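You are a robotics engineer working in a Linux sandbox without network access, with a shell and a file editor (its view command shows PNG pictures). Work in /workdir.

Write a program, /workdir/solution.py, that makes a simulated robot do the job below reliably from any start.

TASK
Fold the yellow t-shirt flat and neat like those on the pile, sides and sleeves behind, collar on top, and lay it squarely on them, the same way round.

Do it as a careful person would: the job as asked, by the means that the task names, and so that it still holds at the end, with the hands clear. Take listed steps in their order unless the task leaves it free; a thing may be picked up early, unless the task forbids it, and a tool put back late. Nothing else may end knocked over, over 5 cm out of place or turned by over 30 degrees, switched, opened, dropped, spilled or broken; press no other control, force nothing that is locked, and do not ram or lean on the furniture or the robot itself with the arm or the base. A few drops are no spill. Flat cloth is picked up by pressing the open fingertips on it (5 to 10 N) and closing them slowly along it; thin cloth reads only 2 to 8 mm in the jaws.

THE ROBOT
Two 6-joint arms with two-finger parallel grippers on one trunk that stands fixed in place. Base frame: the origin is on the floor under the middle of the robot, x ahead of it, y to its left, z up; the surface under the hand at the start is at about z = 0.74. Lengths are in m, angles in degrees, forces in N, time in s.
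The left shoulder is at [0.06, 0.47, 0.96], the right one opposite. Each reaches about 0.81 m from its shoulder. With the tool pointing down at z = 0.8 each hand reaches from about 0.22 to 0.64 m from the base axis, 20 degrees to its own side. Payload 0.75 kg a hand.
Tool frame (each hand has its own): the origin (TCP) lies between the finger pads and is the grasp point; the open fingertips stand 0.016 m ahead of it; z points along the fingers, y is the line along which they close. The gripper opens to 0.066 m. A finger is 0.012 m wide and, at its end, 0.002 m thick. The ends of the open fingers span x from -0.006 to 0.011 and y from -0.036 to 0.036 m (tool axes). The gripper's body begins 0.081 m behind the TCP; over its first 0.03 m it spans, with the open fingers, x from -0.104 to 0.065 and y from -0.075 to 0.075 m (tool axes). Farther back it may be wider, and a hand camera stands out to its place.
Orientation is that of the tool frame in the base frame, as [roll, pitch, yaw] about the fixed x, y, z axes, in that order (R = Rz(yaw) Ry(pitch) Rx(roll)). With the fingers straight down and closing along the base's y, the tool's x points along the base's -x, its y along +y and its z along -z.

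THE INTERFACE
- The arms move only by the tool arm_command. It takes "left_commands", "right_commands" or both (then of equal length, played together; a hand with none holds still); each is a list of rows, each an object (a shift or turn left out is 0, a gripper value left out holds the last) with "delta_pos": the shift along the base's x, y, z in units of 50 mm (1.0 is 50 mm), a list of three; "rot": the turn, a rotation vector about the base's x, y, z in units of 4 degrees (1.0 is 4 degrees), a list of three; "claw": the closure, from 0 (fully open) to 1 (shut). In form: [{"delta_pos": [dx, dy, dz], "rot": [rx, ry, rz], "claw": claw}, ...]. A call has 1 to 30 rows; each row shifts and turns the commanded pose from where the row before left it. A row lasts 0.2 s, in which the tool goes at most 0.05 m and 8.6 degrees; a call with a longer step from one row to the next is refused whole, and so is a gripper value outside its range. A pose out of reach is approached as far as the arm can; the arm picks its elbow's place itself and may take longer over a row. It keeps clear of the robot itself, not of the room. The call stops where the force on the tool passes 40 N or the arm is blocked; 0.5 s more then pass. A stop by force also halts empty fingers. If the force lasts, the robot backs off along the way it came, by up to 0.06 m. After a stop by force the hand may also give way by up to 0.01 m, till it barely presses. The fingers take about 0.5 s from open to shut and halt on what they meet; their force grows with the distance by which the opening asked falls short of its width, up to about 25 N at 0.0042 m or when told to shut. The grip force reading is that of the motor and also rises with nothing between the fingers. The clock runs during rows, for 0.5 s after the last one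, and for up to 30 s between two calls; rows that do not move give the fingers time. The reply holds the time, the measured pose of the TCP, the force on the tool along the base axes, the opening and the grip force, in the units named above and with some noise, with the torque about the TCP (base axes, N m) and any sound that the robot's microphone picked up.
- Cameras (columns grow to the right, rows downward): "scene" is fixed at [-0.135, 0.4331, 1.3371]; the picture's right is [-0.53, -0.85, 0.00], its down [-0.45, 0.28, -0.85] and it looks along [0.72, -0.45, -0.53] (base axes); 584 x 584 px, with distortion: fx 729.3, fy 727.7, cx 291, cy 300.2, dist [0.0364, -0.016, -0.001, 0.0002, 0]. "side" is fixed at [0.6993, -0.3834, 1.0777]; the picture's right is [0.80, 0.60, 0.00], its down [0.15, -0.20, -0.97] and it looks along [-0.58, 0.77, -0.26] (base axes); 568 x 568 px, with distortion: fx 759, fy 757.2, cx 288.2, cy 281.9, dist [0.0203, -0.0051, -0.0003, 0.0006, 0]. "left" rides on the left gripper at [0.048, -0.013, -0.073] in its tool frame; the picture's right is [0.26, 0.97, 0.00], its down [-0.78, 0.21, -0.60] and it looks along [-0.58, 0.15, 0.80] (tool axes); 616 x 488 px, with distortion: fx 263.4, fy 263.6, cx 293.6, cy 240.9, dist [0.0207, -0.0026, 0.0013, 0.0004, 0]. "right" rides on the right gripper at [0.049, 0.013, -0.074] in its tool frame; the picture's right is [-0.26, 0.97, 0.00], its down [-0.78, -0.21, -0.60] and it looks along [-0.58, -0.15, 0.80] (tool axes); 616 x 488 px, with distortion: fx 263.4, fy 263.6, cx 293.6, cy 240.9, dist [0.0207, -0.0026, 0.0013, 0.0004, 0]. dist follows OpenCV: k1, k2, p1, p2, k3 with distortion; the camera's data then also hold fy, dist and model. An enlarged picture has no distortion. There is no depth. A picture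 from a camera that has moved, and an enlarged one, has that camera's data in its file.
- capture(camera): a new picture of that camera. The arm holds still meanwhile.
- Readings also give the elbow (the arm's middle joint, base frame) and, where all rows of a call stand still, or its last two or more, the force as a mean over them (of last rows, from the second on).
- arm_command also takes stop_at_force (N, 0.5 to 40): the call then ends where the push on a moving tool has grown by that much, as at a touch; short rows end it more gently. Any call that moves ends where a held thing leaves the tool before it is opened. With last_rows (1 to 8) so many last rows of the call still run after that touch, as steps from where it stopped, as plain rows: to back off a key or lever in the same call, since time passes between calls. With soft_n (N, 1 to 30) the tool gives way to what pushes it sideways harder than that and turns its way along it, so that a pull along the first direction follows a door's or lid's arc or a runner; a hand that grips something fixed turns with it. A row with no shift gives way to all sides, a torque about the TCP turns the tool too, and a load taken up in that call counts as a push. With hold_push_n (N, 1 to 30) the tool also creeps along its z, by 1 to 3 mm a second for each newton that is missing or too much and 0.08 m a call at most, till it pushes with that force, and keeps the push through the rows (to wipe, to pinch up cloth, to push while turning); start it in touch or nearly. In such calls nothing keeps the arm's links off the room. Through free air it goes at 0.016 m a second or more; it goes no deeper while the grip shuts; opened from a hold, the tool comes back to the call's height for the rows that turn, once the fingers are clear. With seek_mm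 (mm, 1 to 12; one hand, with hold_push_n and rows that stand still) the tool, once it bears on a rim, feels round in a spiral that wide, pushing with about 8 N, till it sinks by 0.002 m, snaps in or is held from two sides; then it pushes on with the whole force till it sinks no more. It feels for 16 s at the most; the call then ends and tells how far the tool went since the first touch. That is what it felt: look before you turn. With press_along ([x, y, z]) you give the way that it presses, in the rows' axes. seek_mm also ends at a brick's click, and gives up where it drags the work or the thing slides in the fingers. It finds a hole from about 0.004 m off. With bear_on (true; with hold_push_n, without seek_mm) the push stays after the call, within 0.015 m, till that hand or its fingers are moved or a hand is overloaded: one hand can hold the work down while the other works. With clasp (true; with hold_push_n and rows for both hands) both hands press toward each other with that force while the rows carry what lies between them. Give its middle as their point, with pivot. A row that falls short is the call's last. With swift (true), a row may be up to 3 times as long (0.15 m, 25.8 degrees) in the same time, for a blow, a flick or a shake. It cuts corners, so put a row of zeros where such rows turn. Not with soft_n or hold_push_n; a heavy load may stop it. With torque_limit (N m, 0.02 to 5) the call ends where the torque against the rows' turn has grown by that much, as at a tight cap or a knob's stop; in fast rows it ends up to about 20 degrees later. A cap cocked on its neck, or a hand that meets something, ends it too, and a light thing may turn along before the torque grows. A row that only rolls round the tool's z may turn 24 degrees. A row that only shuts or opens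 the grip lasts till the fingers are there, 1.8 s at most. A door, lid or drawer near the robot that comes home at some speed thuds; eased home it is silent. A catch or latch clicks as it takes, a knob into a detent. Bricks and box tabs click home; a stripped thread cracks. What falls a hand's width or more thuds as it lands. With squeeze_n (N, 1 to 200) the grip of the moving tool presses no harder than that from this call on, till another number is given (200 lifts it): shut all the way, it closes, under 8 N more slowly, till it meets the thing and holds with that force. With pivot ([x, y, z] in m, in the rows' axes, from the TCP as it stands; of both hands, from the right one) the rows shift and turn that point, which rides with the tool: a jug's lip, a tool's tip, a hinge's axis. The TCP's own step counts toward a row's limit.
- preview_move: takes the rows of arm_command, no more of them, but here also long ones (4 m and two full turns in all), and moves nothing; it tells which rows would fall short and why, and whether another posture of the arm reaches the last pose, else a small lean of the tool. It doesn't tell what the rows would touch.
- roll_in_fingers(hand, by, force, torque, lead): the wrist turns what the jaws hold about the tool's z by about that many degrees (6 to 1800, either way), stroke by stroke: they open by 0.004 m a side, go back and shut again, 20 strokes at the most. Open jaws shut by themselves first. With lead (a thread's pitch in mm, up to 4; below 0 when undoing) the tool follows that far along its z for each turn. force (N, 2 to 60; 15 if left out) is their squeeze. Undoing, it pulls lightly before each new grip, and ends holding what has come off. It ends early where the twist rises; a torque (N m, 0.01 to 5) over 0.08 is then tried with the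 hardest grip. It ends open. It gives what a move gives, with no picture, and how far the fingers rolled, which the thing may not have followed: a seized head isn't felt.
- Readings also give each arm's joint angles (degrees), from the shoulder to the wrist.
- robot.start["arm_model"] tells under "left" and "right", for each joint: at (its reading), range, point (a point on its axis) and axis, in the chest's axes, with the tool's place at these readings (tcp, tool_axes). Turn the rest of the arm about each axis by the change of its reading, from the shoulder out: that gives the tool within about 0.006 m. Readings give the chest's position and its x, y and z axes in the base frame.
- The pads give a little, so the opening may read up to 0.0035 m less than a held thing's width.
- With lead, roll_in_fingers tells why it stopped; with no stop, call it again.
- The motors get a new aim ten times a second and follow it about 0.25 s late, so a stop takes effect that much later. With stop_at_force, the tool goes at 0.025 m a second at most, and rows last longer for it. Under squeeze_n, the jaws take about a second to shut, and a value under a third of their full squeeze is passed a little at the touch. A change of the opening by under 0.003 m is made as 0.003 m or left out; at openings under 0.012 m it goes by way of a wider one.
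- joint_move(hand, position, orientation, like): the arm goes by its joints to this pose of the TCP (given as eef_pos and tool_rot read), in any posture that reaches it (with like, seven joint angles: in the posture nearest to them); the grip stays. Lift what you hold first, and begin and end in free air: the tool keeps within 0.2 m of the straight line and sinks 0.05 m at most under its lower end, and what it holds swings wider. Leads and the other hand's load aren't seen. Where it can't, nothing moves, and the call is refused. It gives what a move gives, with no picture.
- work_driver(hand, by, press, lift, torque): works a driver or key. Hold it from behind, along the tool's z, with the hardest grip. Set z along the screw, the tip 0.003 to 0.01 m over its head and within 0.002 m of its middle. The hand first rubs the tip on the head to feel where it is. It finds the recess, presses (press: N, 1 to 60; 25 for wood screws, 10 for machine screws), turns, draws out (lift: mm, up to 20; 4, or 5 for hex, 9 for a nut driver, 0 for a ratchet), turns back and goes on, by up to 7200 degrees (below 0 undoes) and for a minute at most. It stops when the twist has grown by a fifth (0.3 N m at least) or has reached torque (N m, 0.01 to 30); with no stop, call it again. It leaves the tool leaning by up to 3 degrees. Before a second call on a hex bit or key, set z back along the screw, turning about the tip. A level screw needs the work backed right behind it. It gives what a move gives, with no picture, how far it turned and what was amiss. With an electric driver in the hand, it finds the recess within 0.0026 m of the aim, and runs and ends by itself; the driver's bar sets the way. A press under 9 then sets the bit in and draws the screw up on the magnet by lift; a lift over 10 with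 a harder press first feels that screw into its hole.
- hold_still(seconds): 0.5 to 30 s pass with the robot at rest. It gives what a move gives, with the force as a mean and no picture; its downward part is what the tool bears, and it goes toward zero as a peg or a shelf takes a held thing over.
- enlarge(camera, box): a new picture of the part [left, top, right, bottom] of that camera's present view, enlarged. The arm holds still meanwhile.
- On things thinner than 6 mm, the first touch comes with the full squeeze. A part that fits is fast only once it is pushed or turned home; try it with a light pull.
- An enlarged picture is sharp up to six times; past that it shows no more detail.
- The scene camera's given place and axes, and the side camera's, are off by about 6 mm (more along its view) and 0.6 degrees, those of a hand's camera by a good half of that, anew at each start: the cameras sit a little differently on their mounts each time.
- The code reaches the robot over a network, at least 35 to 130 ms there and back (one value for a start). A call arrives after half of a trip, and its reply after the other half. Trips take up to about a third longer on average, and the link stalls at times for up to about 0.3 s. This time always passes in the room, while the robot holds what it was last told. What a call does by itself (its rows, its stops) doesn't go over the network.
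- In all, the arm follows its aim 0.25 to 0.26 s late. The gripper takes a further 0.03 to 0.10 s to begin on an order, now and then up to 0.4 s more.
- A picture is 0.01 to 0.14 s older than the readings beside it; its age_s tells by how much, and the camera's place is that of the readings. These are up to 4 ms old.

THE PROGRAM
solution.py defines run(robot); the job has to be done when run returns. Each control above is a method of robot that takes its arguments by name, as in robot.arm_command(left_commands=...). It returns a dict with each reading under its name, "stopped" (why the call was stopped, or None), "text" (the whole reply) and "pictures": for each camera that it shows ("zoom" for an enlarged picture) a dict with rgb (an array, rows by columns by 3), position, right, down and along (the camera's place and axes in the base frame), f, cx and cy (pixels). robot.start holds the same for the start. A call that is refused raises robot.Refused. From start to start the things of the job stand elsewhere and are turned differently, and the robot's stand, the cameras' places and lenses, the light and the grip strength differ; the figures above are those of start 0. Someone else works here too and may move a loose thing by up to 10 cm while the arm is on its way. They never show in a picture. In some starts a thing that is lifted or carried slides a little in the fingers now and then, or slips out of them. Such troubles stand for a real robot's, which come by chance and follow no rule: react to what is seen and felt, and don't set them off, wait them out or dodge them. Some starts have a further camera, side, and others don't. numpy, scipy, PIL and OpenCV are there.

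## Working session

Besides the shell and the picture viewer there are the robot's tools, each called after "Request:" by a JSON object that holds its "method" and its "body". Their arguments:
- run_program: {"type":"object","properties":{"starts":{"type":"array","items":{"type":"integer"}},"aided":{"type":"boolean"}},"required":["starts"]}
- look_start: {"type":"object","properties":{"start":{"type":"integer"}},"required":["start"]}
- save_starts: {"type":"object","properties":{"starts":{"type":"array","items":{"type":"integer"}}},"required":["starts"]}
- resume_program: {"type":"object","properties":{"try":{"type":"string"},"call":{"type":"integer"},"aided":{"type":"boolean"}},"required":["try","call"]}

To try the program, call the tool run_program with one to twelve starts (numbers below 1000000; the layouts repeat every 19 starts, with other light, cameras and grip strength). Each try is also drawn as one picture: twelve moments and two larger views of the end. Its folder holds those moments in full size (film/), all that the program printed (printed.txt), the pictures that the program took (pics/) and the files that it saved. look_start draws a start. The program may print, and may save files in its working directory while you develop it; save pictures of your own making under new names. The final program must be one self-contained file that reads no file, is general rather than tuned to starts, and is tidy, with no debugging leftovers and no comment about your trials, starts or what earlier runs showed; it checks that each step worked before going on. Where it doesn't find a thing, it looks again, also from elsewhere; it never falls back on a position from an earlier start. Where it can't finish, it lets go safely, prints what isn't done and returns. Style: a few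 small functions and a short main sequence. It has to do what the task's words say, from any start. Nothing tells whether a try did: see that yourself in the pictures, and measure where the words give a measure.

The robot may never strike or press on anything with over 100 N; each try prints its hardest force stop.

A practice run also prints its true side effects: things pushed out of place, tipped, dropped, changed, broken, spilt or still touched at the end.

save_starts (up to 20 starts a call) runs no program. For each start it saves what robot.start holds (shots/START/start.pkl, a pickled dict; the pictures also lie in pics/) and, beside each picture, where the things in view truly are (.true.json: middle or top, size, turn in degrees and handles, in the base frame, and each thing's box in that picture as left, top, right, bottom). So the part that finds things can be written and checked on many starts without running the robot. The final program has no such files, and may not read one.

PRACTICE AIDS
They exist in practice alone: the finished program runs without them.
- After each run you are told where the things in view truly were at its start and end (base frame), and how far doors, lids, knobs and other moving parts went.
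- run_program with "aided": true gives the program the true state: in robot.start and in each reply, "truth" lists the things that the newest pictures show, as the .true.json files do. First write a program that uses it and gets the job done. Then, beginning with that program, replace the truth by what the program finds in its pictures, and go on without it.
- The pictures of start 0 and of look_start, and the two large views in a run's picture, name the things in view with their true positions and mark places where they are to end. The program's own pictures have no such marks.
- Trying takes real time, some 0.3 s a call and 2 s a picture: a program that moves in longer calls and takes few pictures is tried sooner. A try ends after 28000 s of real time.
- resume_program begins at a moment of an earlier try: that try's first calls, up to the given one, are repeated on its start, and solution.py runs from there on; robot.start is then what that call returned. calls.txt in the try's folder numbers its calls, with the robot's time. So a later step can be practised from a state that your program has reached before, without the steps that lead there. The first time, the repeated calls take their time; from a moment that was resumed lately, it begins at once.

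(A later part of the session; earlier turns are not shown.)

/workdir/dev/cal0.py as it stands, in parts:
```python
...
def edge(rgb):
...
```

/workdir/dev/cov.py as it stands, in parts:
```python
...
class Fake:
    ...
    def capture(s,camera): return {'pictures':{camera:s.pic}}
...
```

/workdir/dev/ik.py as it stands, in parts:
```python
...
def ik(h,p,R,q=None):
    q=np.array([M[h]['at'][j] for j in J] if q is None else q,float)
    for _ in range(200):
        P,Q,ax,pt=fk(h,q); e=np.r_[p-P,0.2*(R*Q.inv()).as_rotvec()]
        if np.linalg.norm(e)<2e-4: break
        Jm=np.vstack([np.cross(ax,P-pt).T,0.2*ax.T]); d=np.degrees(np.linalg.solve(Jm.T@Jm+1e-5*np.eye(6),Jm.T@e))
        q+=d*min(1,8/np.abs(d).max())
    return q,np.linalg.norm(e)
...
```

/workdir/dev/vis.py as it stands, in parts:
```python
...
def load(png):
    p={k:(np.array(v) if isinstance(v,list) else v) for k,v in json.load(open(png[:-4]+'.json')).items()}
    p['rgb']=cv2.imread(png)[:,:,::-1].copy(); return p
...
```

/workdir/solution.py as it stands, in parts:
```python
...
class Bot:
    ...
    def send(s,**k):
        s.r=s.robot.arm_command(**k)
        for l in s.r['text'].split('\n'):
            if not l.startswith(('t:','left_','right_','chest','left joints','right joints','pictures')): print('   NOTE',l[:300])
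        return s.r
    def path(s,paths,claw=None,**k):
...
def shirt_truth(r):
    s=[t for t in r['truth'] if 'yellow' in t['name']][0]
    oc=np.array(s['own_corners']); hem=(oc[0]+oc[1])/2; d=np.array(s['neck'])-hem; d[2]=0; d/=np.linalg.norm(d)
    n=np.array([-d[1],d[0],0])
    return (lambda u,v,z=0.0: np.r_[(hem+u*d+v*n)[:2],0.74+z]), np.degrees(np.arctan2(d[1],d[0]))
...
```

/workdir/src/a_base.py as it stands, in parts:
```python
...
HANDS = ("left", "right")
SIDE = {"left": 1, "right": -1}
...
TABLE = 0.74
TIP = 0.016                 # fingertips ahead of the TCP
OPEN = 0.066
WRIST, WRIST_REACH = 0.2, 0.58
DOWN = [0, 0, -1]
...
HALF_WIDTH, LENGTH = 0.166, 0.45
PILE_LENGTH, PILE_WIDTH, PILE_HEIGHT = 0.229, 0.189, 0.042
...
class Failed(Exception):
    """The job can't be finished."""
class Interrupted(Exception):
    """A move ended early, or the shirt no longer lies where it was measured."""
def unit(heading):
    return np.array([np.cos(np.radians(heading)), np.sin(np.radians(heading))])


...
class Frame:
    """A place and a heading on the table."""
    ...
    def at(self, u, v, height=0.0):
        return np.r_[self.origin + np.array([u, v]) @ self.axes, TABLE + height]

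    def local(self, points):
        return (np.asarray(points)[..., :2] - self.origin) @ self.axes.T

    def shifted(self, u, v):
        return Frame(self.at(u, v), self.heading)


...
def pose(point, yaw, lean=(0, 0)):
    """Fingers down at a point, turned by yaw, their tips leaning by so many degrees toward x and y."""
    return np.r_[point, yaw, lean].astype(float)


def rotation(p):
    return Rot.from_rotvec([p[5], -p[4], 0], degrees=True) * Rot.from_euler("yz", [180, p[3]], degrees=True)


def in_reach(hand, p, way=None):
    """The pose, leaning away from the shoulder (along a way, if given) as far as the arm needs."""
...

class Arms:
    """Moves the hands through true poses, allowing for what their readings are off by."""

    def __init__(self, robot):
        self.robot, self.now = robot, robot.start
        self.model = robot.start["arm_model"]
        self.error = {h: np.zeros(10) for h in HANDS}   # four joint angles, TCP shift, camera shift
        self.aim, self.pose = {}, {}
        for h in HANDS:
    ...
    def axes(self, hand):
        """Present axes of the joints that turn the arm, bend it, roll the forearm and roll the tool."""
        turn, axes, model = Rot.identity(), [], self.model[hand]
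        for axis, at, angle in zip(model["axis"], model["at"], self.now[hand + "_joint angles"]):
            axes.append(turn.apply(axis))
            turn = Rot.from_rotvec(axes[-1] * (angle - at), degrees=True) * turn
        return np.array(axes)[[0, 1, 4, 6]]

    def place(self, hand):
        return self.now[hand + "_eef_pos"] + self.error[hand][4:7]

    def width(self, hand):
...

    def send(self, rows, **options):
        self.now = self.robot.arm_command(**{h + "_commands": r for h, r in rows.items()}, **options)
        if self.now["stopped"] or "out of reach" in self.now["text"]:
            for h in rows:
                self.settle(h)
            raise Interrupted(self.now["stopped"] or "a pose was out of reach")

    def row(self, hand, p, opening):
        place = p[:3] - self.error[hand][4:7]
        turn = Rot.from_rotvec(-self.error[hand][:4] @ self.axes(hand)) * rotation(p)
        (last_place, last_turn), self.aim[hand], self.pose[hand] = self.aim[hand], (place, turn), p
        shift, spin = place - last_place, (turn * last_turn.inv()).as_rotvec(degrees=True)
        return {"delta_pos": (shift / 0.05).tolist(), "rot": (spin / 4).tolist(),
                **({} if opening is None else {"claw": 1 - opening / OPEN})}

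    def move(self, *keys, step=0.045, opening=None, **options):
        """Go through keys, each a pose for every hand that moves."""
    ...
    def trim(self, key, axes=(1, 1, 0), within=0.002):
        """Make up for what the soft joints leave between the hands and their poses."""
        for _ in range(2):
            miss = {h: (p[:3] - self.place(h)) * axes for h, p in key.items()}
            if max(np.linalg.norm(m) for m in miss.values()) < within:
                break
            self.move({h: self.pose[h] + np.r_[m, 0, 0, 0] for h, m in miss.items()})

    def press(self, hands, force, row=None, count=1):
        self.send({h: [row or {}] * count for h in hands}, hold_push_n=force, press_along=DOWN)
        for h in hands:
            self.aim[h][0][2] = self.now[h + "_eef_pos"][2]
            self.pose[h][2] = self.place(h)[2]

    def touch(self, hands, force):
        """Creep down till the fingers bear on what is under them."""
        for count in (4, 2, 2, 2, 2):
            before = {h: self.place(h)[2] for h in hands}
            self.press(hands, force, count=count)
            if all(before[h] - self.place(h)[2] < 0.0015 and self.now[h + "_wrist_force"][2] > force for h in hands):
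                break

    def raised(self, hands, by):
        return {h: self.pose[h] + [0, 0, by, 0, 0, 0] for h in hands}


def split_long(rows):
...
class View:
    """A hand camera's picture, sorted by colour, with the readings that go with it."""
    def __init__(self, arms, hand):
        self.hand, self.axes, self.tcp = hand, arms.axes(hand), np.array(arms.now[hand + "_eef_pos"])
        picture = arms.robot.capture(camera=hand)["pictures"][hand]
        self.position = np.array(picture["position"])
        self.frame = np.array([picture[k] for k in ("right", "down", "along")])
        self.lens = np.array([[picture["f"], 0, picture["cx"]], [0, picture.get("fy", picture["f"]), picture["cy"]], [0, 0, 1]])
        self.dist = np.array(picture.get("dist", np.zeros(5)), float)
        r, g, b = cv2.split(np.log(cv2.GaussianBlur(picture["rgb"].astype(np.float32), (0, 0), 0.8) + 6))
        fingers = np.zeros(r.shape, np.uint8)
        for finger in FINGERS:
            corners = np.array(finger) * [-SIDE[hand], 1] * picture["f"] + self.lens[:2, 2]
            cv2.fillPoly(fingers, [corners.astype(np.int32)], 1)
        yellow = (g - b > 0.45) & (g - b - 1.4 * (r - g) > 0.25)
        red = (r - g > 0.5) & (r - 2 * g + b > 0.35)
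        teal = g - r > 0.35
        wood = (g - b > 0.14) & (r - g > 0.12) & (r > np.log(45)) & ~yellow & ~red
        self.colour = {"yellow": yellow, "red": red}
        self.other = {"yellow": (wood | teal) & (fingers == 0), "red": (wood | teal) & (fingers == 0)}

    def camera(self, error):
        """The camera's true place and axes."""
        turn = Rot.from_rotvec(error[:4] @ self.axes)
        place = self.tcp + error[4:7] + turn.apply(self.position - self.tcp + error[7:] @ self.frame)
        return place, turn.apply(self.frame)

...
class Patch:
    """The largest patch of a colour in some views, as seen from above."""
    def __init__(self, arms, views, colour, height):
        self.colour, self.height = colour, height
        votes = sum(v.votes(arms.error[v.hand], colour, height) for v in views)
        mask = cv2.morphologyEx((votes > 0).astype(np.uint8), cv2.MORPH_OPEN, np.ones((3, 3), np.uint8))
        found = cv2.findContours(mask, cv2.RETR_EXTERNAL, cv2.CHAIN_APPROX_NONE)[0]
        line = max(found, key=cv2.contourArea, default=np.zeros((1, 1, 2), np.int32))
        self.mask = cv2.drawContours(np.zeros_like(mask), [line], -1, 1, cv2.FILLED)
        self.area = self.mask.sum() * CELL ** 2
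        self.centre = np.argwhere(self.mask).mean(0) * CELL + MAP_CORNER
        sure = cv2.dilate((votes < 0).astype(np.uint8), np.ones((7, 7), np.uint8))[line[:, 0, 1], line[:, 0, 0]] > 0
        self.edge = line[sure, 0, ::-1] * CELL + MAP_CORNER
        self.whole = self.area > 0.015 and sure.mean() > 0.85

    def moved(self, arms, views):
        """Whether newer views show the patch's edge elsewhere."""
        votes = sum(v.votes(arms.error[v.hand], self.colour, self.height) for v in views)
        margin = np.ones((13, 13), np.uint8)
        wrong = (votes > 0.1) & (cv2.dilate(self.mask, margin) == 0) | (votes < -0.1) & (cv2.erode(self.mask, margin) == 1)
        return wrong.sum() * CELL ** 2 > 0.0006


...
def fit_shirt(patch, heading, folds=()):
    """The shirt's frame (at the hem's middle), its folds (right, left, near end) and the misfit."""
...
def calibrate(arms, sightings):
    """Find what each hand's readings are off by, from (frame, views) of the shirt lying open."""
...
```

View /workdir/pics/m.png

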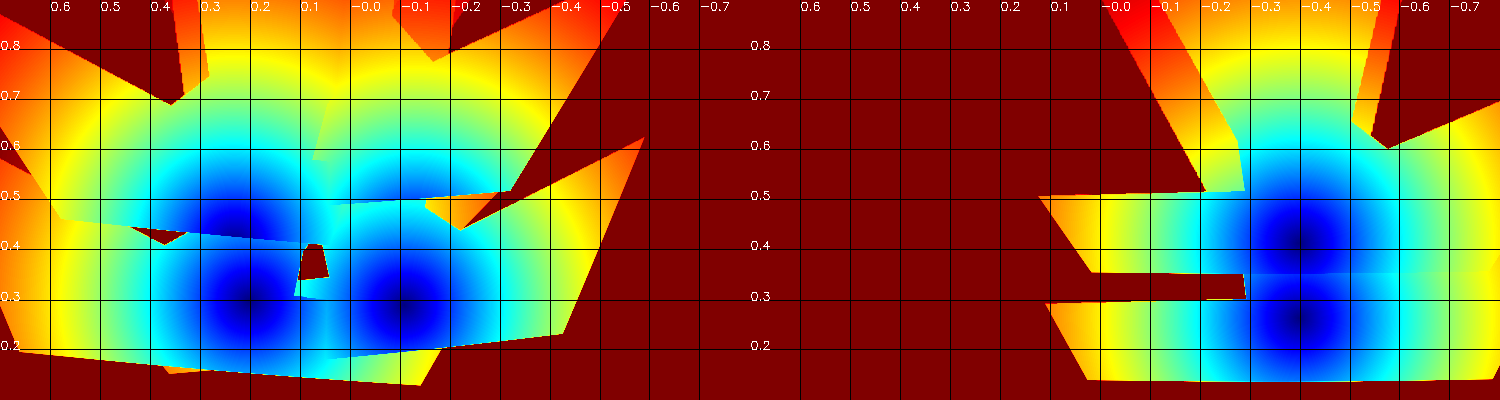

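```bash
cd /workdir/src; python - <<'E'
s=open('a_base.py').read()
s=s.replace('WRIST, WRIST_REACH = 0.2, 0.58','WRIST, WRIST_REACH = 0.216, 0.58')
s=s.replace('"""Fingers down at a point, turned by yaw, their tips leaning by so many degrees toward x and y."""','"""Fingertips at a point, pointing down, turned by yaw and leaning by so many degrees toward x and y."""')
s=s.replace('''        return self.now[hand + "_eef_pos"] + self.error[hand][4:7]
''','''        """Where the fingertips are."""
        turn = Rot.from_euler("xyz", self.now[hand + "_tool_rot"], degrees=True)
        turn = Rot.from_rotvec(self.error[hand][:4] @ self.axes(hand)) * turn
        return self.now[hand + "_eef_pos"] + self.error[hand][4:7] + turn.apply([0, 0, TIP])
''')
s=s.replace('place = p[:3] - self.error[hand][4:7]','place = p[:3] - rotation(p).apply([0, 0, TIP]) - self.error[hand][4:7]')
s=s.replace('''
    def raised(self, hands, by):
        return {h: self.pose[h] + [0, 0, by, 0, 0, 0] for h in hands}
''','''
    def rise(self, hands, by, **options):
        self.move(raised({h: self.pose[h] for h in hands}, by), **options)
''')
s=s.replace('''class Arms:''','''def raised(key, by):
    return {h: p + [0, 0, by, 0, 0, 0] for h, p in key.items()}


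class Arms:''')
s=s.replace('''        sure = cv2.dilate((votes < 0).astype(np.uint8), np.ones((7, 7), np.uint8))[line[:, 0, 1], line[:, 0, 0]] > 0
''','''        self.clear = (votes < 0).astype(np.uint8) & (1 - self.mask)
        sure = cv2.dilate(self.clear, np.ones((7, 7), np.uint8))[line[:, 0, 1], line[:, 0, 0]] > 0
''')
s=s.replace("(votes > 0.1) & (cv2.dilate(self.mask, margin) == 0) |","(votes > 0.1) & (cv2.erode(self.clear, margin) == 1) |")
open('a_base.py','w').write(s)
E
cat > b_steps.py <<'E'


def fit_box(patch, heading):
    """The frame (at its middle), length and width of the rectangle that fits a patch."""
    points = patch.edge[::2]

    def misfit(x):
        return (np.abs(Frame(x, x[2]).local(points)) - x[3:] / 2).max(1)

    turn = min(range(-45, 45, 2), key=lambda t: np.ptp(Frame((0, 0), heading + t).local(points), axis=0).prod())
    start = np.r_[patch.centre, heading + turn, np.ptp(Frame((0, 0), heading + turn).local(points), axis=0)]
    x = least_squares(misfit, start, x_scale=[0.01, 0.01, 2, 0.01, 0.01], loss="soft_l1", f_scale=0.002).x
    return Frame(x, x[2]), x[3], x[4]


def corner(patch, frame, way):
    """The (u, v) of the patch's outermost point in a way."""
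    points = frame.local(patch.edge)
    return points[np.argmax(points @ way)]


# ---------------------------------------------------------------- looking

SHIRT_LANES = {"left": 0.2, "right": -0.1}


def scan(arms, lanes):
    """Pictures from three stops along a lane (its y) for each hand named."""
    stops = [(0.33, -12), (0.40, -3), (0.47, 6)]
    if np.mean([arms.pose[h][0] for h in lanes]) > 0.4:
        stops.reverse()
    return [view for x, lean in stops
            for view in look(arms, {h: pose((x, y, 1.095), -20 * SIDE[h], (lean, 0)) for h, y in lanes.items()})]


def look(arms, key):
    arms.move(key, key, opening=OPEN)
    return [View(arms, h) for h in key]


def find(arms, colour, height, lanes=SHIRT_LANES):
    """The patch of a colour and the views of it; looks from other lanes where it isn't seen whole."""
    views = []
    for shift in (0, -0.08, 0.08):
        views += scan(arms, {h: y + shift for h, y in lanes.items()})
        patch = Patch(arms, views, colour, height)
        if patch.whole:
            return patch, views
    raise Failed("the %s t-shirt isn't in full view" % colour)


def find_open_shirt(arms, sightings):
    """Measure the shirt as it lies open, and with it the hands' own errors."""
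    patch, views = find(arms, "yellow", 0.003)
    if not sightings:
        views += look(arms, {h: pose((0.42, 0.07 + 0.23 * SIDE[h], 1.07), -80 * SIDE[h], (2, -10 * SIDE[h])) for h in HANDS})
    shirt = min((fit_shirt(patch, heading) for heading in range(-150, 181, 30)), key=lambda fit: fit[2])[0]
    sightings.append((shirt, views))
    error = calibrate(arms, sightings)
    patch = Patch(arms, views, "yellow", 0.003)
    shirt, _, misfit = fit_shirt(patch, shirt.heading)
    note("open", shirt=shirt, misfit=misfit, error=error, patch=patch)
    return shirt, patch


def find_pile(arms):
    """The pile's frame, heading toward the collar."""
    patch, _ = find(arms, "red", PILE_HEIGHT - 0.006, {"right": -0.4})
    box, length, width = fit_box(patch, 0)
    heading = box.heading + (90 if width > length else 0)
    folds = PILE_WIDTH / 2, PILE_WIDTH / 2, PILE_LENGTH - LENGTH
    fits = [fit_shirt(patch, h, folds) for h in (heading, heading - 180)]
    note("pile", shirt=box, length=length, width=width, misfit=[f[2] for f in fits], fit=fits[0][0].shifted(0.335, 0), folds=fits[0][1], patch=patch)
    return Frame(box.origin, heading), patch


# ---------------------------------------------------------------- handling

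def approach(arms, key, patch, opening, force):
    """Set the fingertips down on the cloth, if it still lies where it was seen."""
    if patch.moved(arms, look(arms, raised(key, 0.08))):
        raise Interrupted("the shirt has been moved")
    arms.move(raised(key, 0.004), opening=opening)
    arms.trim(key)
    arms.touch(key, force)


def pinch(arms, key, patch, opening, force=5, least=0.0012):
    approach(arms, key, patch, opening, force)
    arms.press(key, force, {"claw": 1})
    note("pinch", widths=[arms.width(h) for h in key], miss=[arms.place(h) - key[h][:3] for h in key])
    if min(arms.width(h) for h in key) < least:
        raise Interrupted("the fingers missed the cloth")


def let_go(arms, hands, opening, away):
    """Open a little, then draw the fingers out up and away."""
    start = {h: arms.pose[h] for h in hands}
    arms.move({h: p + np.r_[0.2 * away, 0, 0, 0, 0] for h, p in start.items()}, step=0.0015, opening=opening)
    arms.move({h: p + np.r_[away, 0.04, 0, 0, 0] for h, p in start.items()},
              {h: p + np.r_[away, 0.1, 0, 0, 0] for h, p in start.items()}, step=0.025)


def slide(arms, patch, start, goal, handles, yaws, opening):
    """Turn and shift the cloth from one frame to another under two lightly pressing hands."""
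    def key(part, heights):
        frame = Frame(start.origin + part * (goal.origin - start.origin), start.heading + part * (goal.heading - start.heading))
        taut = 1 + 0.013 * min(1, 4 * part)
        return {h: pose(frame.at(*taut * np.array(handles[h]), heights[h]), frame.heading + yaws[h]) for h in HANDS}

    approach(arms, key(0, dict.fromkeys(HANDS, patch.height)), patch, opening, 3)
    heights = {h: arms.pose[h][2] - TABLE for h in HANDS}
    count = int(max(abs(goal.heading - start.heading) / 4, np.linalg.norm(goal.origin - start.origin) / 0.02)) + 1
    arms.move(*[key((i + 1) / count, heights) for i in range(count)], hold_push_n=3, press_along=DOWN)
    arms.level(HANDS)
    arms.rise(HANDS, 0.08)


def pat(arms, hand, points, yaw):
    """Press the cloth flat at these points with the open fingertips."""
    keys = [{hand: pose(point + [0, 0, up], yaw)} for point in points for up in (0.045, 0.008, 0, 0, 0.035, 0.058)]
    arms.move(keys[0], opening=OPEN)
    arms.move(*keys[1:])


# ---------------------------------------------------------------- the steps

def square_up(arms):
    """Slide the open shirt to where both hands reach its left fold line."""
    goal, sightings = Frame((0.47, 0.07), 35), []
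    for _ in range(4):
        shirt, patch = find_open_shirt(arms, sightings)
        middle = shirt.shifted(0.22, 0)
        if np.linalg.norm(middle.origin - goal.origin) < 0.025 and abs(middle.heading - goal.heading) < 6:
            break
        hem = next(u for u in np.arange(-0.17, 0, 0.005) if middle.at(u, -0.05)[0] > 0.275)
        slide(arms, patch, middle, goal, {"left": (0.09, 0.16), "right": (hem, -0.05)}, {"left": -30, "right": 0}, OPEN)
    return shirt, patch


LAID = Frame((0.60, 0.04), 82)      # the first fold line, when the shirt lies face down
FOLD = 0.092


def fold_first_side(arms, shirt, patch):
    """Lift the shirt by its left fold line and lay it face down, with that side on its back."""
    ends = {"left": 0.403, "right": 0.022}
    half = (ends["left"] - ends["right"]) / 2 + 0.002

    def line(frame, height):
        return {h: pose(frame.at(SIDE[h] * half, 0, height), frame.heading) for h in HANDS}

    pinch(arms, {h: pose(shirt.at(u, FOLD, 0.003), shirt.heading) for h, u in ends.items()}, patch, 0.045, 6, 0.0027)
    start = shirt.at(ends["right"] + half, FOLD)
    arms.move(line(Frame(start + [0.02, -0.07, 0], shirt.heading + 20), 0.145), line(Frame((0.35, 0.07), 75), 0.305),
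              line(LAID.shifted(0, 0.36), 0.365), step=0.04)
    arms.trim(line(LAID.shifted(0, 0.36), 0.365), axes=(0, 0, 1), within=0.008)
    note("hang", widths=[arms.width(h) for h in HANDS])
    arms.move(*[line(LAID.shifted(0, back), height) for back, height in ((0.31, 0.32), (0.03, 0.04), (0, 0.012))], step=0.03)
    note("laid", widths=[arms.width(h) for h in HANDS])
    let_go(arms, HANDS, 0.025, -0.008 * LAID.axes[1])


def fold_second_side(arms):
    """Take the sleeve and the hem's corner and fold that side over the back."""
    patch, _ = find(arms, "yellow", 0.004)
    shirt, folds, misfit = fit_shirt(patch, LAID.heading, [FOLD])
    bite = 0.034
    held = {"left": corner(patch, shirt, (0.2, 1)) + (-0.006, -0.016), "right": corner(patch, shirt, (-1, 1)) + (0.018, -0.008)}
    note("one side", shirt=shirt, folds=folds, misfit=misfit, held=held, patch=patch)
    fold = np.clip(2 * FOLD - 0.002 - folds[0], 0.08, 0.1) + bite / 2

    def arc(angle):
        across, up = unit(angle)
        return {h: pose(shirt.at(u, fold + (v - fold) * across, 0.004 + 0.8 * (v - fold) * up + angle / 15000), shirt.heading)
                for h, (u, v) in held.items()}

    pinch(arms, arc(0), patch, bite)
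    arms.move(*[arc(angle) for angle in range(15, 181, 15)], step=0.025)
    note("over", widths=[arms.width(h) for h in HANDS])
    let_go(arms, HANDS, 0.025, -0.012 * shirt.axes[1])


def find_strip(arms, heading):
    patch, _ = find(arms, "yellow", 0.006)
    shirt, folds, misfit = fit_shirt(patch, heading, [FOLD, FOLD])
    note("strip", shirt=shirt, folds=folds, misfit=misfit, patch=patch)
    return shirt.shifted(0, (folds[1] - folds[0]) / 2), patch


def turn_strip(arms):
    """Slide the strip round till its hem is near the robot, between the hands."""
    goal, heading = Frame((0.495, 0.07), 20), LAID.heading
    for _ in range(3):
        strip, patch = find_strip(arms, heading)
        middle = strip.shifted(LENGTH / 2, 0)
        if np.linalg.norm(middle.origin - goal.origin) < 0.03 and abs(middle.heading - goal.heading) < 8:
            break
        slide(arms, patch, middle, goal, {"left": (0.15, 0), "right": (-0.15, 0)}, {"left": -60, "right": -60}, 0.01)
        heading = goal.heading
    return strip, patch


def fold_hem_up(arms, strip, patch):
    """Lift the hem by its corners, which draws the collar near, and lay it just short of the collar."""
    corners = {h: corner(patch, strip, (-1, SIDE[h])) for h in HANDS}
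    held = {h: c + (0.008, -0.016 * SIDE[h]) for h, c in corners.items()}

    def hem(u, height, tip=0):
        return {h: in_reach(h, pose(strip.at(u + held[h][0], held[h][1], height), strip.heading - 90 * SIDE[h],
                                    np.array([tip, -25 * SIDE[h]]) @ strip.axes)) for h in HANDS}

    pinch(arms, hem(0, 0.003, 7), patch, 0.036)
    arms.move(hem(0.012, 0.115), hem(0, 0.255), hem(0, 0.255), step=0.04)
    seen = strip.local(Patch(arms, [View(arms, h) for h in HANDS], "yellow", 0.005).edge)
    collar = seen[np.abs(seen[:, 1]) < 0.08, 0].max()
    note("hem up", collar=collar, corners=corners, widths=[arms.width(h) for h in HANDS], z=[arms.place(h)[2] for h in HANDS])
    end = collar - 0.065
    arms.move(*[hem(end - short, height) for short, height in ((0.2, 0.215), (0.135, 0.185), (0.075, 0.14), (0.02, 0.07), (0, 0.025))], step=0.028)
    note("hem over", widths=[arms.width(h) for h in HANDS], miss=[arms.place(h) - arms.pose[h][:3] for h in HANDS])
    let_go(arms, HANDS, 0.025, 0.022 * strip.axes[0])


def find_parcel(arms, heading):
    patch, _ = find(arms, "yellow", 0.012)
    box, length, width = fit_box(patch, heading)
    note("parcel", shirt=box, length=length, width=width, patch=patch)
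    return box, length, patch


def lay_on_pile(arms, heading):
    """Lift the parcel by its fold, set its collar on the pile's and draw it over, face up."""
    parcel, length, patch = find_parcel(arms, heading)
    arms.move({"left": pose((0.36, 0.3, 1.05), -20)})
    pat(arms, "right", [parcel.at(0.015 - length / 2, v, 0) for v in (-0.048, -0.02, 0.015, 0.048)], parcel.heading)
    pile, _ = find_pile(arms)
    parcel, length, patch = find_parcel(arms, heading)
    arms.move({"left": pose((0.36, 0.3, 1.05), -20)})

    def held(u, height, tip):
        return {"right": pose(parcel.at(u - length / 2, 0, height), parcel.heading - 90, tip * parcel.axes[0])}

    def over(u, height):
        return {"right": pose(pile.at(u, 0, PILE_HEIGHT + height), pile.heading + 90)}

    pinch(arms, held(0.018, 0.01, 15), patch, 0.05, 4, 0.004)
    arms.move(held(0.048, 0.115, 10), held(0.1, 0.285, 0), step=0.03)
    note("parcel up", widths=arms.width("right"))
    arms.move(over(0.135, 0.23), step=0.04)
    note("above pile", widths=arms.width("right"))
    end = 0.027 - length / 2
    arms.move(over(0.11, 0.19), over(0.015, 0.11), over(end + 0.02, 0.034), over(end, 0.014), step=0.025)
    note("on pile", miss=arms.place("right") - arms.pose["right"][:3])
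    let_go(arms, ["right"], 0.035, -0.025 * pile.axes[0])
    return pile


def check_result(arms, pile):
    patch, _ = find(arms, "yellow", PILE_HEIGHT + 0.012, {"right": pile.origin[1]})
    box, length, width = fit_box(patch, pile.heading)
    note("result", shirt=box, length=length, width=width, off=pile.local(box.origin), turn=box.heading - pile.heading, patch=patch)


def run(robot):
    arms = Arms(robot)
    shirt, patch = square_up(arms)
    fold_first_side(arms, shirt, patch)
    fold_second_side(arms)
    strip, patch = turn_strip(arms)
    fold_hem_up(arms, strip, patch)
    pile = lay_on_pile(arms, strip.heading)
    check_result(arms, pile)
E
python - <<'E'
s=open('/workdir/src/a_base.py').read()
s=s.replace('''options)
        self.send({h: [row''','XX')
s=s.replace('''hold_push_n=force, press_along=DOWN)
        for h in hands:
''','''hold_push_n=force, press_along=DOWN)
        self.level(hands)

    def level(self, hands):
        """Go on from the height that pressing has led to."""
        for h in hands:
''')
open('/workdir/src/a_base.py','w').write(s)
E
cat > z_dev.py <<'E'


# ================================================================ dev hooks
import time, pickle, traceback
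np.set_printoptions(precision=4, suppress=True, linewidth=200)
DEV = {'n': 0, 'calls': 0, 'short': []}
_vi, _pi, _ai, _send = View.__init__, Patch.__init__, Arms.__init__, Arms.send
class Spy:
    def __init__(s, robot): s.robot = robot; s.start = robot.start
    def __getattr__(s, k):
        f = getattr(s.robot, k)
        def g(**kw):
            r = f(**kw); DEV['calls'] += k != 'capture'; DEV['last'] = r
            if 'truth' in r and r['truth']: DEV['truth'] = r['truth']
            if k == 'arm_command':
                for l in r['text'].split('\n'):
                    if l.strip() and not l.startswith(('t:', 'left_', 'right_', 'chest', 'left joints', 'right joints', 'pictures', 'truth')): print('   NOTE', l[:240])
            return r
        return g
def _view(s, arms, hand):
    _vi(s, arms, hand); s.rgb = DEV['last']['pictures'][hand]['rgb']
def _patch(s, arms, views, colour, height):
    _pi(s, arms, views, colour, height); s.views = views
def _arms(s, robot):
    _ai(s, Spy(robot)); DEV['arms'] = s
View.__init__, Patch.__init__, Arms.__init__ = _view, _patch, _arms
def ortho(patch, frame, half, res=0.001):
    arms = DEV['arms']; u, v = np.meshgrid(np.arange(half, -half, -res), np.arange(half, -half, -res), indexing='ij')
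    X = np.dstack([frame.origin + np.dstack([u, v]) @ frame.axes, u * 0 + TABLE + patch.height])
    acc = np.zeros(u.shape + (3,)); W = np.zeros(u.shape) + 1e-12
    for w in patch.views:
        place, F = w.camera(arms.error[w.hand]); d = X - place; c = d @ F.T; a = c[..., :2] / np.maximum(c[..., 2:], 1e-3)
        r2 = np.minimum((a * a).sum(2), 4)[..., None]; px = np.clip(a * (1 + w.dist[0] * r2 + w.dist[1] * r2 * r2) * w.lens[[0, 1], [0, 1]] + w.lens[:2, 2], -9, 9999).astype(np.float32)
        ok = cv2.erode((w.colour['yellow'] | w.colour['red'] | w.other['red'] | (w.rgb.max(2) > 90)).astype(np.uint8), np.ones((3, 3)))
        k = cv2.remap(ok.astype(np.float32), px, None, cv2.INTER_LINEAR) ** 8 * (d[..., 2] ** 2 / (d * d).sum(2)) ** 24
        acc += k[..., None] * cv2.remap(w.rgb, px, None, cv2.INTER_CUBIC); W += k
    return (acc / W[..., None]).clip(0, 255).astype(np.uint8)[:, :, ::-1].copy()
def fmt(v):
    if isinstance(v, Frame): return '(%.3f %.3f %.1f)' % (*v.origin, v.heading)
    if isinstance(v, dict): return fmt(list(v.values()))
    return str(np.round(np.array(v, float), 4).tolist()).replace(' ', '')
SNAP = ('hang', 'laid', 'over', 'hem up', 'hem over', 'parcel up', 'above pile', 'on pile')
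def note(tag, patch=None, **k):
    arms = DEV['arms']; DEV['n'] += 1
    print('#%d t%.0f %s:' % (DEV['calls'], arms.now['t'], tag), *['%s=%s' % (a, fmt(b)) for a, b in k.items()])
    if tag == 'open': print('   ERR', fmt(arms.error))
    for t in DEV.get('truth', []):
        if 'yellow' in t['name'] and (patch is not None and patch.colour == 'yellow' or tag == 'hem up'): print('   TRUE', fmt(t['own_corners'][:2]), 'neck', fmt(t['neck']), 'top', t['top_z'])
    if patch is not None:
        small = tag in ('pile', 'parcel', 'result'); half, res = (0.16, 0.0008) if small else (0.3, 0.0015)
        f = Frame(patch.centre, k['shirt'].heading); im = ortho(patch, f, half, res)
        for q in ((half - f.local(patch.edge[::3])) / res).astype(int):
            if 0 <= q.min() and q.max() < len(im): im[q[0], q[1]] = (255, 255, 0)
        cv2.imwrite('map_%02d_%s.png' % (DEV['n'], tag.replace(' ', '_')), im)
    if tag in SNAP:
        for cam in ('scene', 'side'):
            if cam in arms.robot.start['pictures']: cv2.imwrite('cam_%s_%02d_%s.jpg' % (cam, DEV['n'], tag.replace(' ', '_')), arms.robot.capture(camera=cam)['pictures'][cam]['rgb'][:, :, ::-1])
_run = run
def run(robot):
    t0 = time.time()
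    try: (dev_run if 'dev_run' in globals() else _run)(robot)
    except Exception: print(traceback.format_exc()[-900:])
    print('\n' * 12 + 'wall %.0f' % (time.time() - t0))
E
cat > mk.sh <<'E'
#!/bin/bash
cd /workdir/src; cat a_base.py b_steps.py z_dev.py $@ > ../solution.py; python -c "import ast;ast.parse(open('/workdir/solution.py').read())"
E
chmod +x mk.sh; ./mk.sh; grep -n "def level" -B6 -A8 a_base.py
```

```text
165-            self.move({h: self.pose[h] + np.r_[m, 0, 0, 0] for h, m in miss.items()})
166-
167-    def press(self, hands, force, row=None, count=1):
168-        self.send({h: [row or {}] * count for h in hands}, hold_push_n=force, press_along=DOWN)
169-        self.level(hands)
170-
171:    def level(self, hands):
172-        """Go on from the height that pressing has led to."""
173-        for h in hands:
174-            self.aim[h][0][2] = self.now[h + "_eef_pos"][2]
175-            self.pose[h][2] = self.place(h)[2]
176-
177-    def touch(self, hands, force):
178-        """Creep down till the fingers bear on what is under them."""
179-        for count in (4, 2, 2, 2, 2):
```

```bash
cd /workdir/dev; cat > fake.py <<'E'
import sys,pickle,runpy,os,numpy as np,cv2,json
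from scipy.spatial.transform import Rotation as Rot
import ik
os.makedirs('/tmp/fk',exist_ok=True); os.chdir('/tmp/fk')
g=runpy.run_path('/workdir/solution.py'); g=g['run'].__globals__; Frame=g['Frame']; O=g['OUTLINE']
class Fake:
    class Refused(Exception): pass
    def __init__(s,n):
        S=s.start=pickle.load(open(f'/workdir/shots/{n}/start.pkl','rb')); s.S=dict(S); s.t=0; S['pictures']={k:S['pictures'][k] for k in ('left','right')}
        s.p={h:np.array(S[h+'_eef_pos']) for h in g['HANDS']}; s.R={h:Rot.from_euler('xyz',S[h+'_tool_rot'],degrees=True) for h in s.p}; s.R0=dict(s.R); s.p0=dict(s.p)
        s.q={h:np.array(S[h+'_joint angles'])[ik.J] for h in s.p}; s.w={h:0.066 for h in s.p}; s.Q={h:[] for h in s.p}
        T={t['name']:t for c in ('scene','side','left','right') if os.path.exists(f'/workdir/shots/{n}/pics/000_{c}.true.json') for t in json.load(open(f'/workdir/shots/{n}/pics/000_{c}.true.json'))['things']}
        y=T['yellow t-shirt']; oc=np.array(y['own_corners']); hem=(oc[0]+oc[1])/2; s.shape(Frame(hem,g['heading_of'](y['neck']-hem)))
        r=T.get('folded red t-shirt',{'centre':[0.5,-0.4],'yaw':-90}); s.pile=Frame(r['centre'],[v for k,v in r.items() if 'yaw' in k or 'turn' in k][0]+90)
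    def shape(s,F,a=1,b=1,c=-1,z=0.003): s.sh=(F,a,b,c,z)
    def arm_command(s,**k):
        n=0
        for h in s.p:
            for r in k.get(h+'_commands',[]):
                d=np.array(r.get('delta_pos',[0,0,0]))*0.05; w=np.array(r.get('rot',[0,0,0]))*4; assert np.linalg.norm(d)<=0.05 and np.linalg.norm(w)<=8.6
                s.p[h]=s.p[h]+d; s.R[h]=Rot.from_rotvec(w,degrees=True)*s.R[h]
                if 'claw' in r: assert 0<=r['claw']<=1; s.w[h]=max(0.0045,0.066*(1-r['claw']))
                s.q[h],e=ik.ik(h,s.p[h],s.R[h],s.q[h]); s.Q[h].append(s.q[h])
                if e>0.002 or (s.q[h]<[-175,-104,2,-175,-105,-175]).any() or (s.q[h]>[175,70,178,175,126,175]).any(): print('   IK',h,s.p[h].round(3),s.q[h].round(0),round(e,3))
            n=max(n,len(k.get(h+'_commands',[])))
        assert 1<=n<=30; json.dumps(k); s.t+=0.2*n+0.6; o=dict(t=s.t,stopped=None,text='')
        for h in s.p: o.update({h+'_eef_pos':s.p[h].tolist(),h+'_tool_rot':s.R[h].as_euler('xyz',degrees=True).tolist(),h+'_wrist_force':[0,0,9],h+'_grip_width':s.w[h],h+'_joint angles':np.insert(s.q[h],2,0).tolist()})
        return o
    def capture(s,camera):
        h=camera; P=dict(s.start['pictures'][h]); T=s.R[h]*s.R0[h].inv(); P['position']=s.p[h]+T.apply(P['position']-s.p0[h]); P['dist']=np.zeros(5)
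        for k in ('right','down','along'): P[k]=T.apply(P[k])
        r,c=np.indices((488,616)); D=((c-P['cx'])/P['f'])[...,None]*P['right']+((r-P['cy'])/P['f'])[...,None]*P['down']+P['along']
        im=np.zeros((488,616,3),np.uint8)+np.uint8([125,80,50])
        for (F,a,b,c0,z),col in (((s.pile.shifted(-0.3355,0),0.0945,0.0945,0.221,0.036),(180,60,55)),(s.sh,(215,160,50))):
            uv=F.local(P['position']+D*((0.74+z-P['position'][2])/np.minimum(D[...,2:],-0.05)))
            m=np.zeros((600,600),np.uint8); cv2.fillPoly(m,[((O+[0.05,0.3])*1000).astype(np.int32)],1); px=((uv+[0.05,0.3])*1000).astype(np.float32)
            im[(cv2.remap(m,px,None,0)>0)&(uv[...,1]>-a)&(uv[...,1]<b)&(uv[...,0]>c0)]=col
        P['rgb']=im; return {'pictures':{h:P}}
rb=Fake(int(sys.argv[1])); note0=g['note']; slide0=g['slide']
def slide(arms,patch,start,goal,*a,**k):
    slide0(arms,patch,start,goal,*a,**k); F=rb.sh[0]; o=goal.at(*start.local(F.origin)); rb.shape(Frame(o,F.heading+goal.heading-start.heading),*rb.sh[1:])
def note(tag,**k):
    note0(tag,**k); F=rb.sh[0]
    if tag=='laid': rb.shape(g['LAID'].shifted(-0.212,0.082),0.09)
    if tag=='over': rb.shape(F,0.09,0.09)
    if tag=='pinch' and rb.sh[2]<1 and rb.sh[3]<0: rb.shape(F.shifted(-0.17,0),0.09,0.09,0.225,0.012)
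    if tag=='on pile': rb.shape(rb.pile.shifted(-0.3375,0),0.09,0.09,0.225,0.054)
g['note']=note; g['slide']=slide
g['run'](rb)
for h in rb.Q: print(h,np.min(rb.Q[h],0).round(0),np.max(rb.Q[h],0).round(0))
E
time python fake.py 2 | grep -v '^$' | cut -c1-220
```

```text
#4 t7 open: shirt=(0.227 -0.047 -8.6) misfit=0.0018 error=0.0014
   ERR [[-0.0014,0.0019,0.0009,-0.0003,-0.0001,-0.0005,-0.0004,-0.0,-0.0004,0.0004],[0.0029,0.0012,0.0008,0.0003,0.0001,0.0005,-0.0011,0.0002,-0.0002,0.0]]
#12 t22 open: shirt=(0.290 -0.056 34.9) misfit=0.0016 error=0.0015
   ERR [[-0.0006,-0.0008,0.0002,-0.0,-0.0002,-0.0007,-0.001,0.0002,-0.0002,0.0006],[0.0024,0.0006,-0.0017,0.0004,0.0002,0.0007,-0.0013,0.0002,-0.0001,-0.0]]
#16 t27 pinch: widths=[0.0045,0.0045] miss=[[0.0,0.0,0.004],[-0.0,0.0,0.004]]
#17 t31 hang: widths=[0.0045,0.0045]
#18 t35 laid: widths=[0.0045,0.0045]
#23 t44 one side: shirt=(0.491 -0.159 82.2) folds=[0.087] misfit=0.0019 held=[[0.3366,0.2442],[0.0184,0.1567]]
#27 t51 pinch: widths=[0.0045,0.0045] miss=[[0.0,0.0,0.004],[-0.0,0.0,0.004]]
#28 t57 over: widths=[0.0045,0.0045]
#33 t66 strip: shirt=(0.482 -0.158 82.0) folds=[0.094,0.0825] misfit=0.0024
#41 t81 strip: shirt=(0.281 -0.000 20.0) folds=[0.0969,0.0805] misfit=0.0026
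#45 t87 pinch: widths=[0.0045,0.0045] miss=[[0.0,0.0,0.004],[-0.0,0.0,0.004]]
#46 t90 hem up: collar=0.2844 corners=[[0.0029,0.0885],[0.0006,-0.0874]] widths=[0.0045,0.0045] z=[0.995,0.995]
#47 t93 hem over: widths=[0.0045,0.0045] miss=[[0.0,0.0,-0.0],[-0.0,0.0,-0.0]]
#52 t102 parcel: shirt=(0.436 0.047 20.0) length=0.2118 width=0.1774
#58 t116 pile: shirt=(0.330 -0.563 6.0) length=0.2159 width=0.1868 misfit=[0.002,0.009] fit=(0.334 -0.559 5.8) folds=[0.0976,0.0893,-0.2222]
#61 t121 parcel: shirt=(0.436 0.047 20.0) length=0.212 width=0.1775
#66 t129 pinch: widths=[0.0045] miss=[[-0.0,0.0,0.004]]
#67 t132 parcel up: widths=0.0045
#68 t137 above pile: widths=0.0045
#69 t141 on pile: miss=[-0.0,0.0,0.0]
#74 t149 result: shirt=(0.330 -0.563 6.0) length=0.2119 width=0.1773 off=[-0.0005,0.0] turn=-0.016
wall 6
left [ 21. -13.  45. -30.   9. -61.] [ 65.  63. 120.  29. 112. 130.]
right [ -32.  -24.   45.  -13.   26. -128.] [ 69.  63. 149.  45. 111. 140.]
real	0m6.627s
user	0m7.298s
sys	0m0.419s
```

```bash
cd /workdir/src; sed -i "s/DEV\['calls'\] += k != 'capture'/DEV['calls'] += 1/" z_dev.py; ./mk.sh
```

```text
(no output)
```

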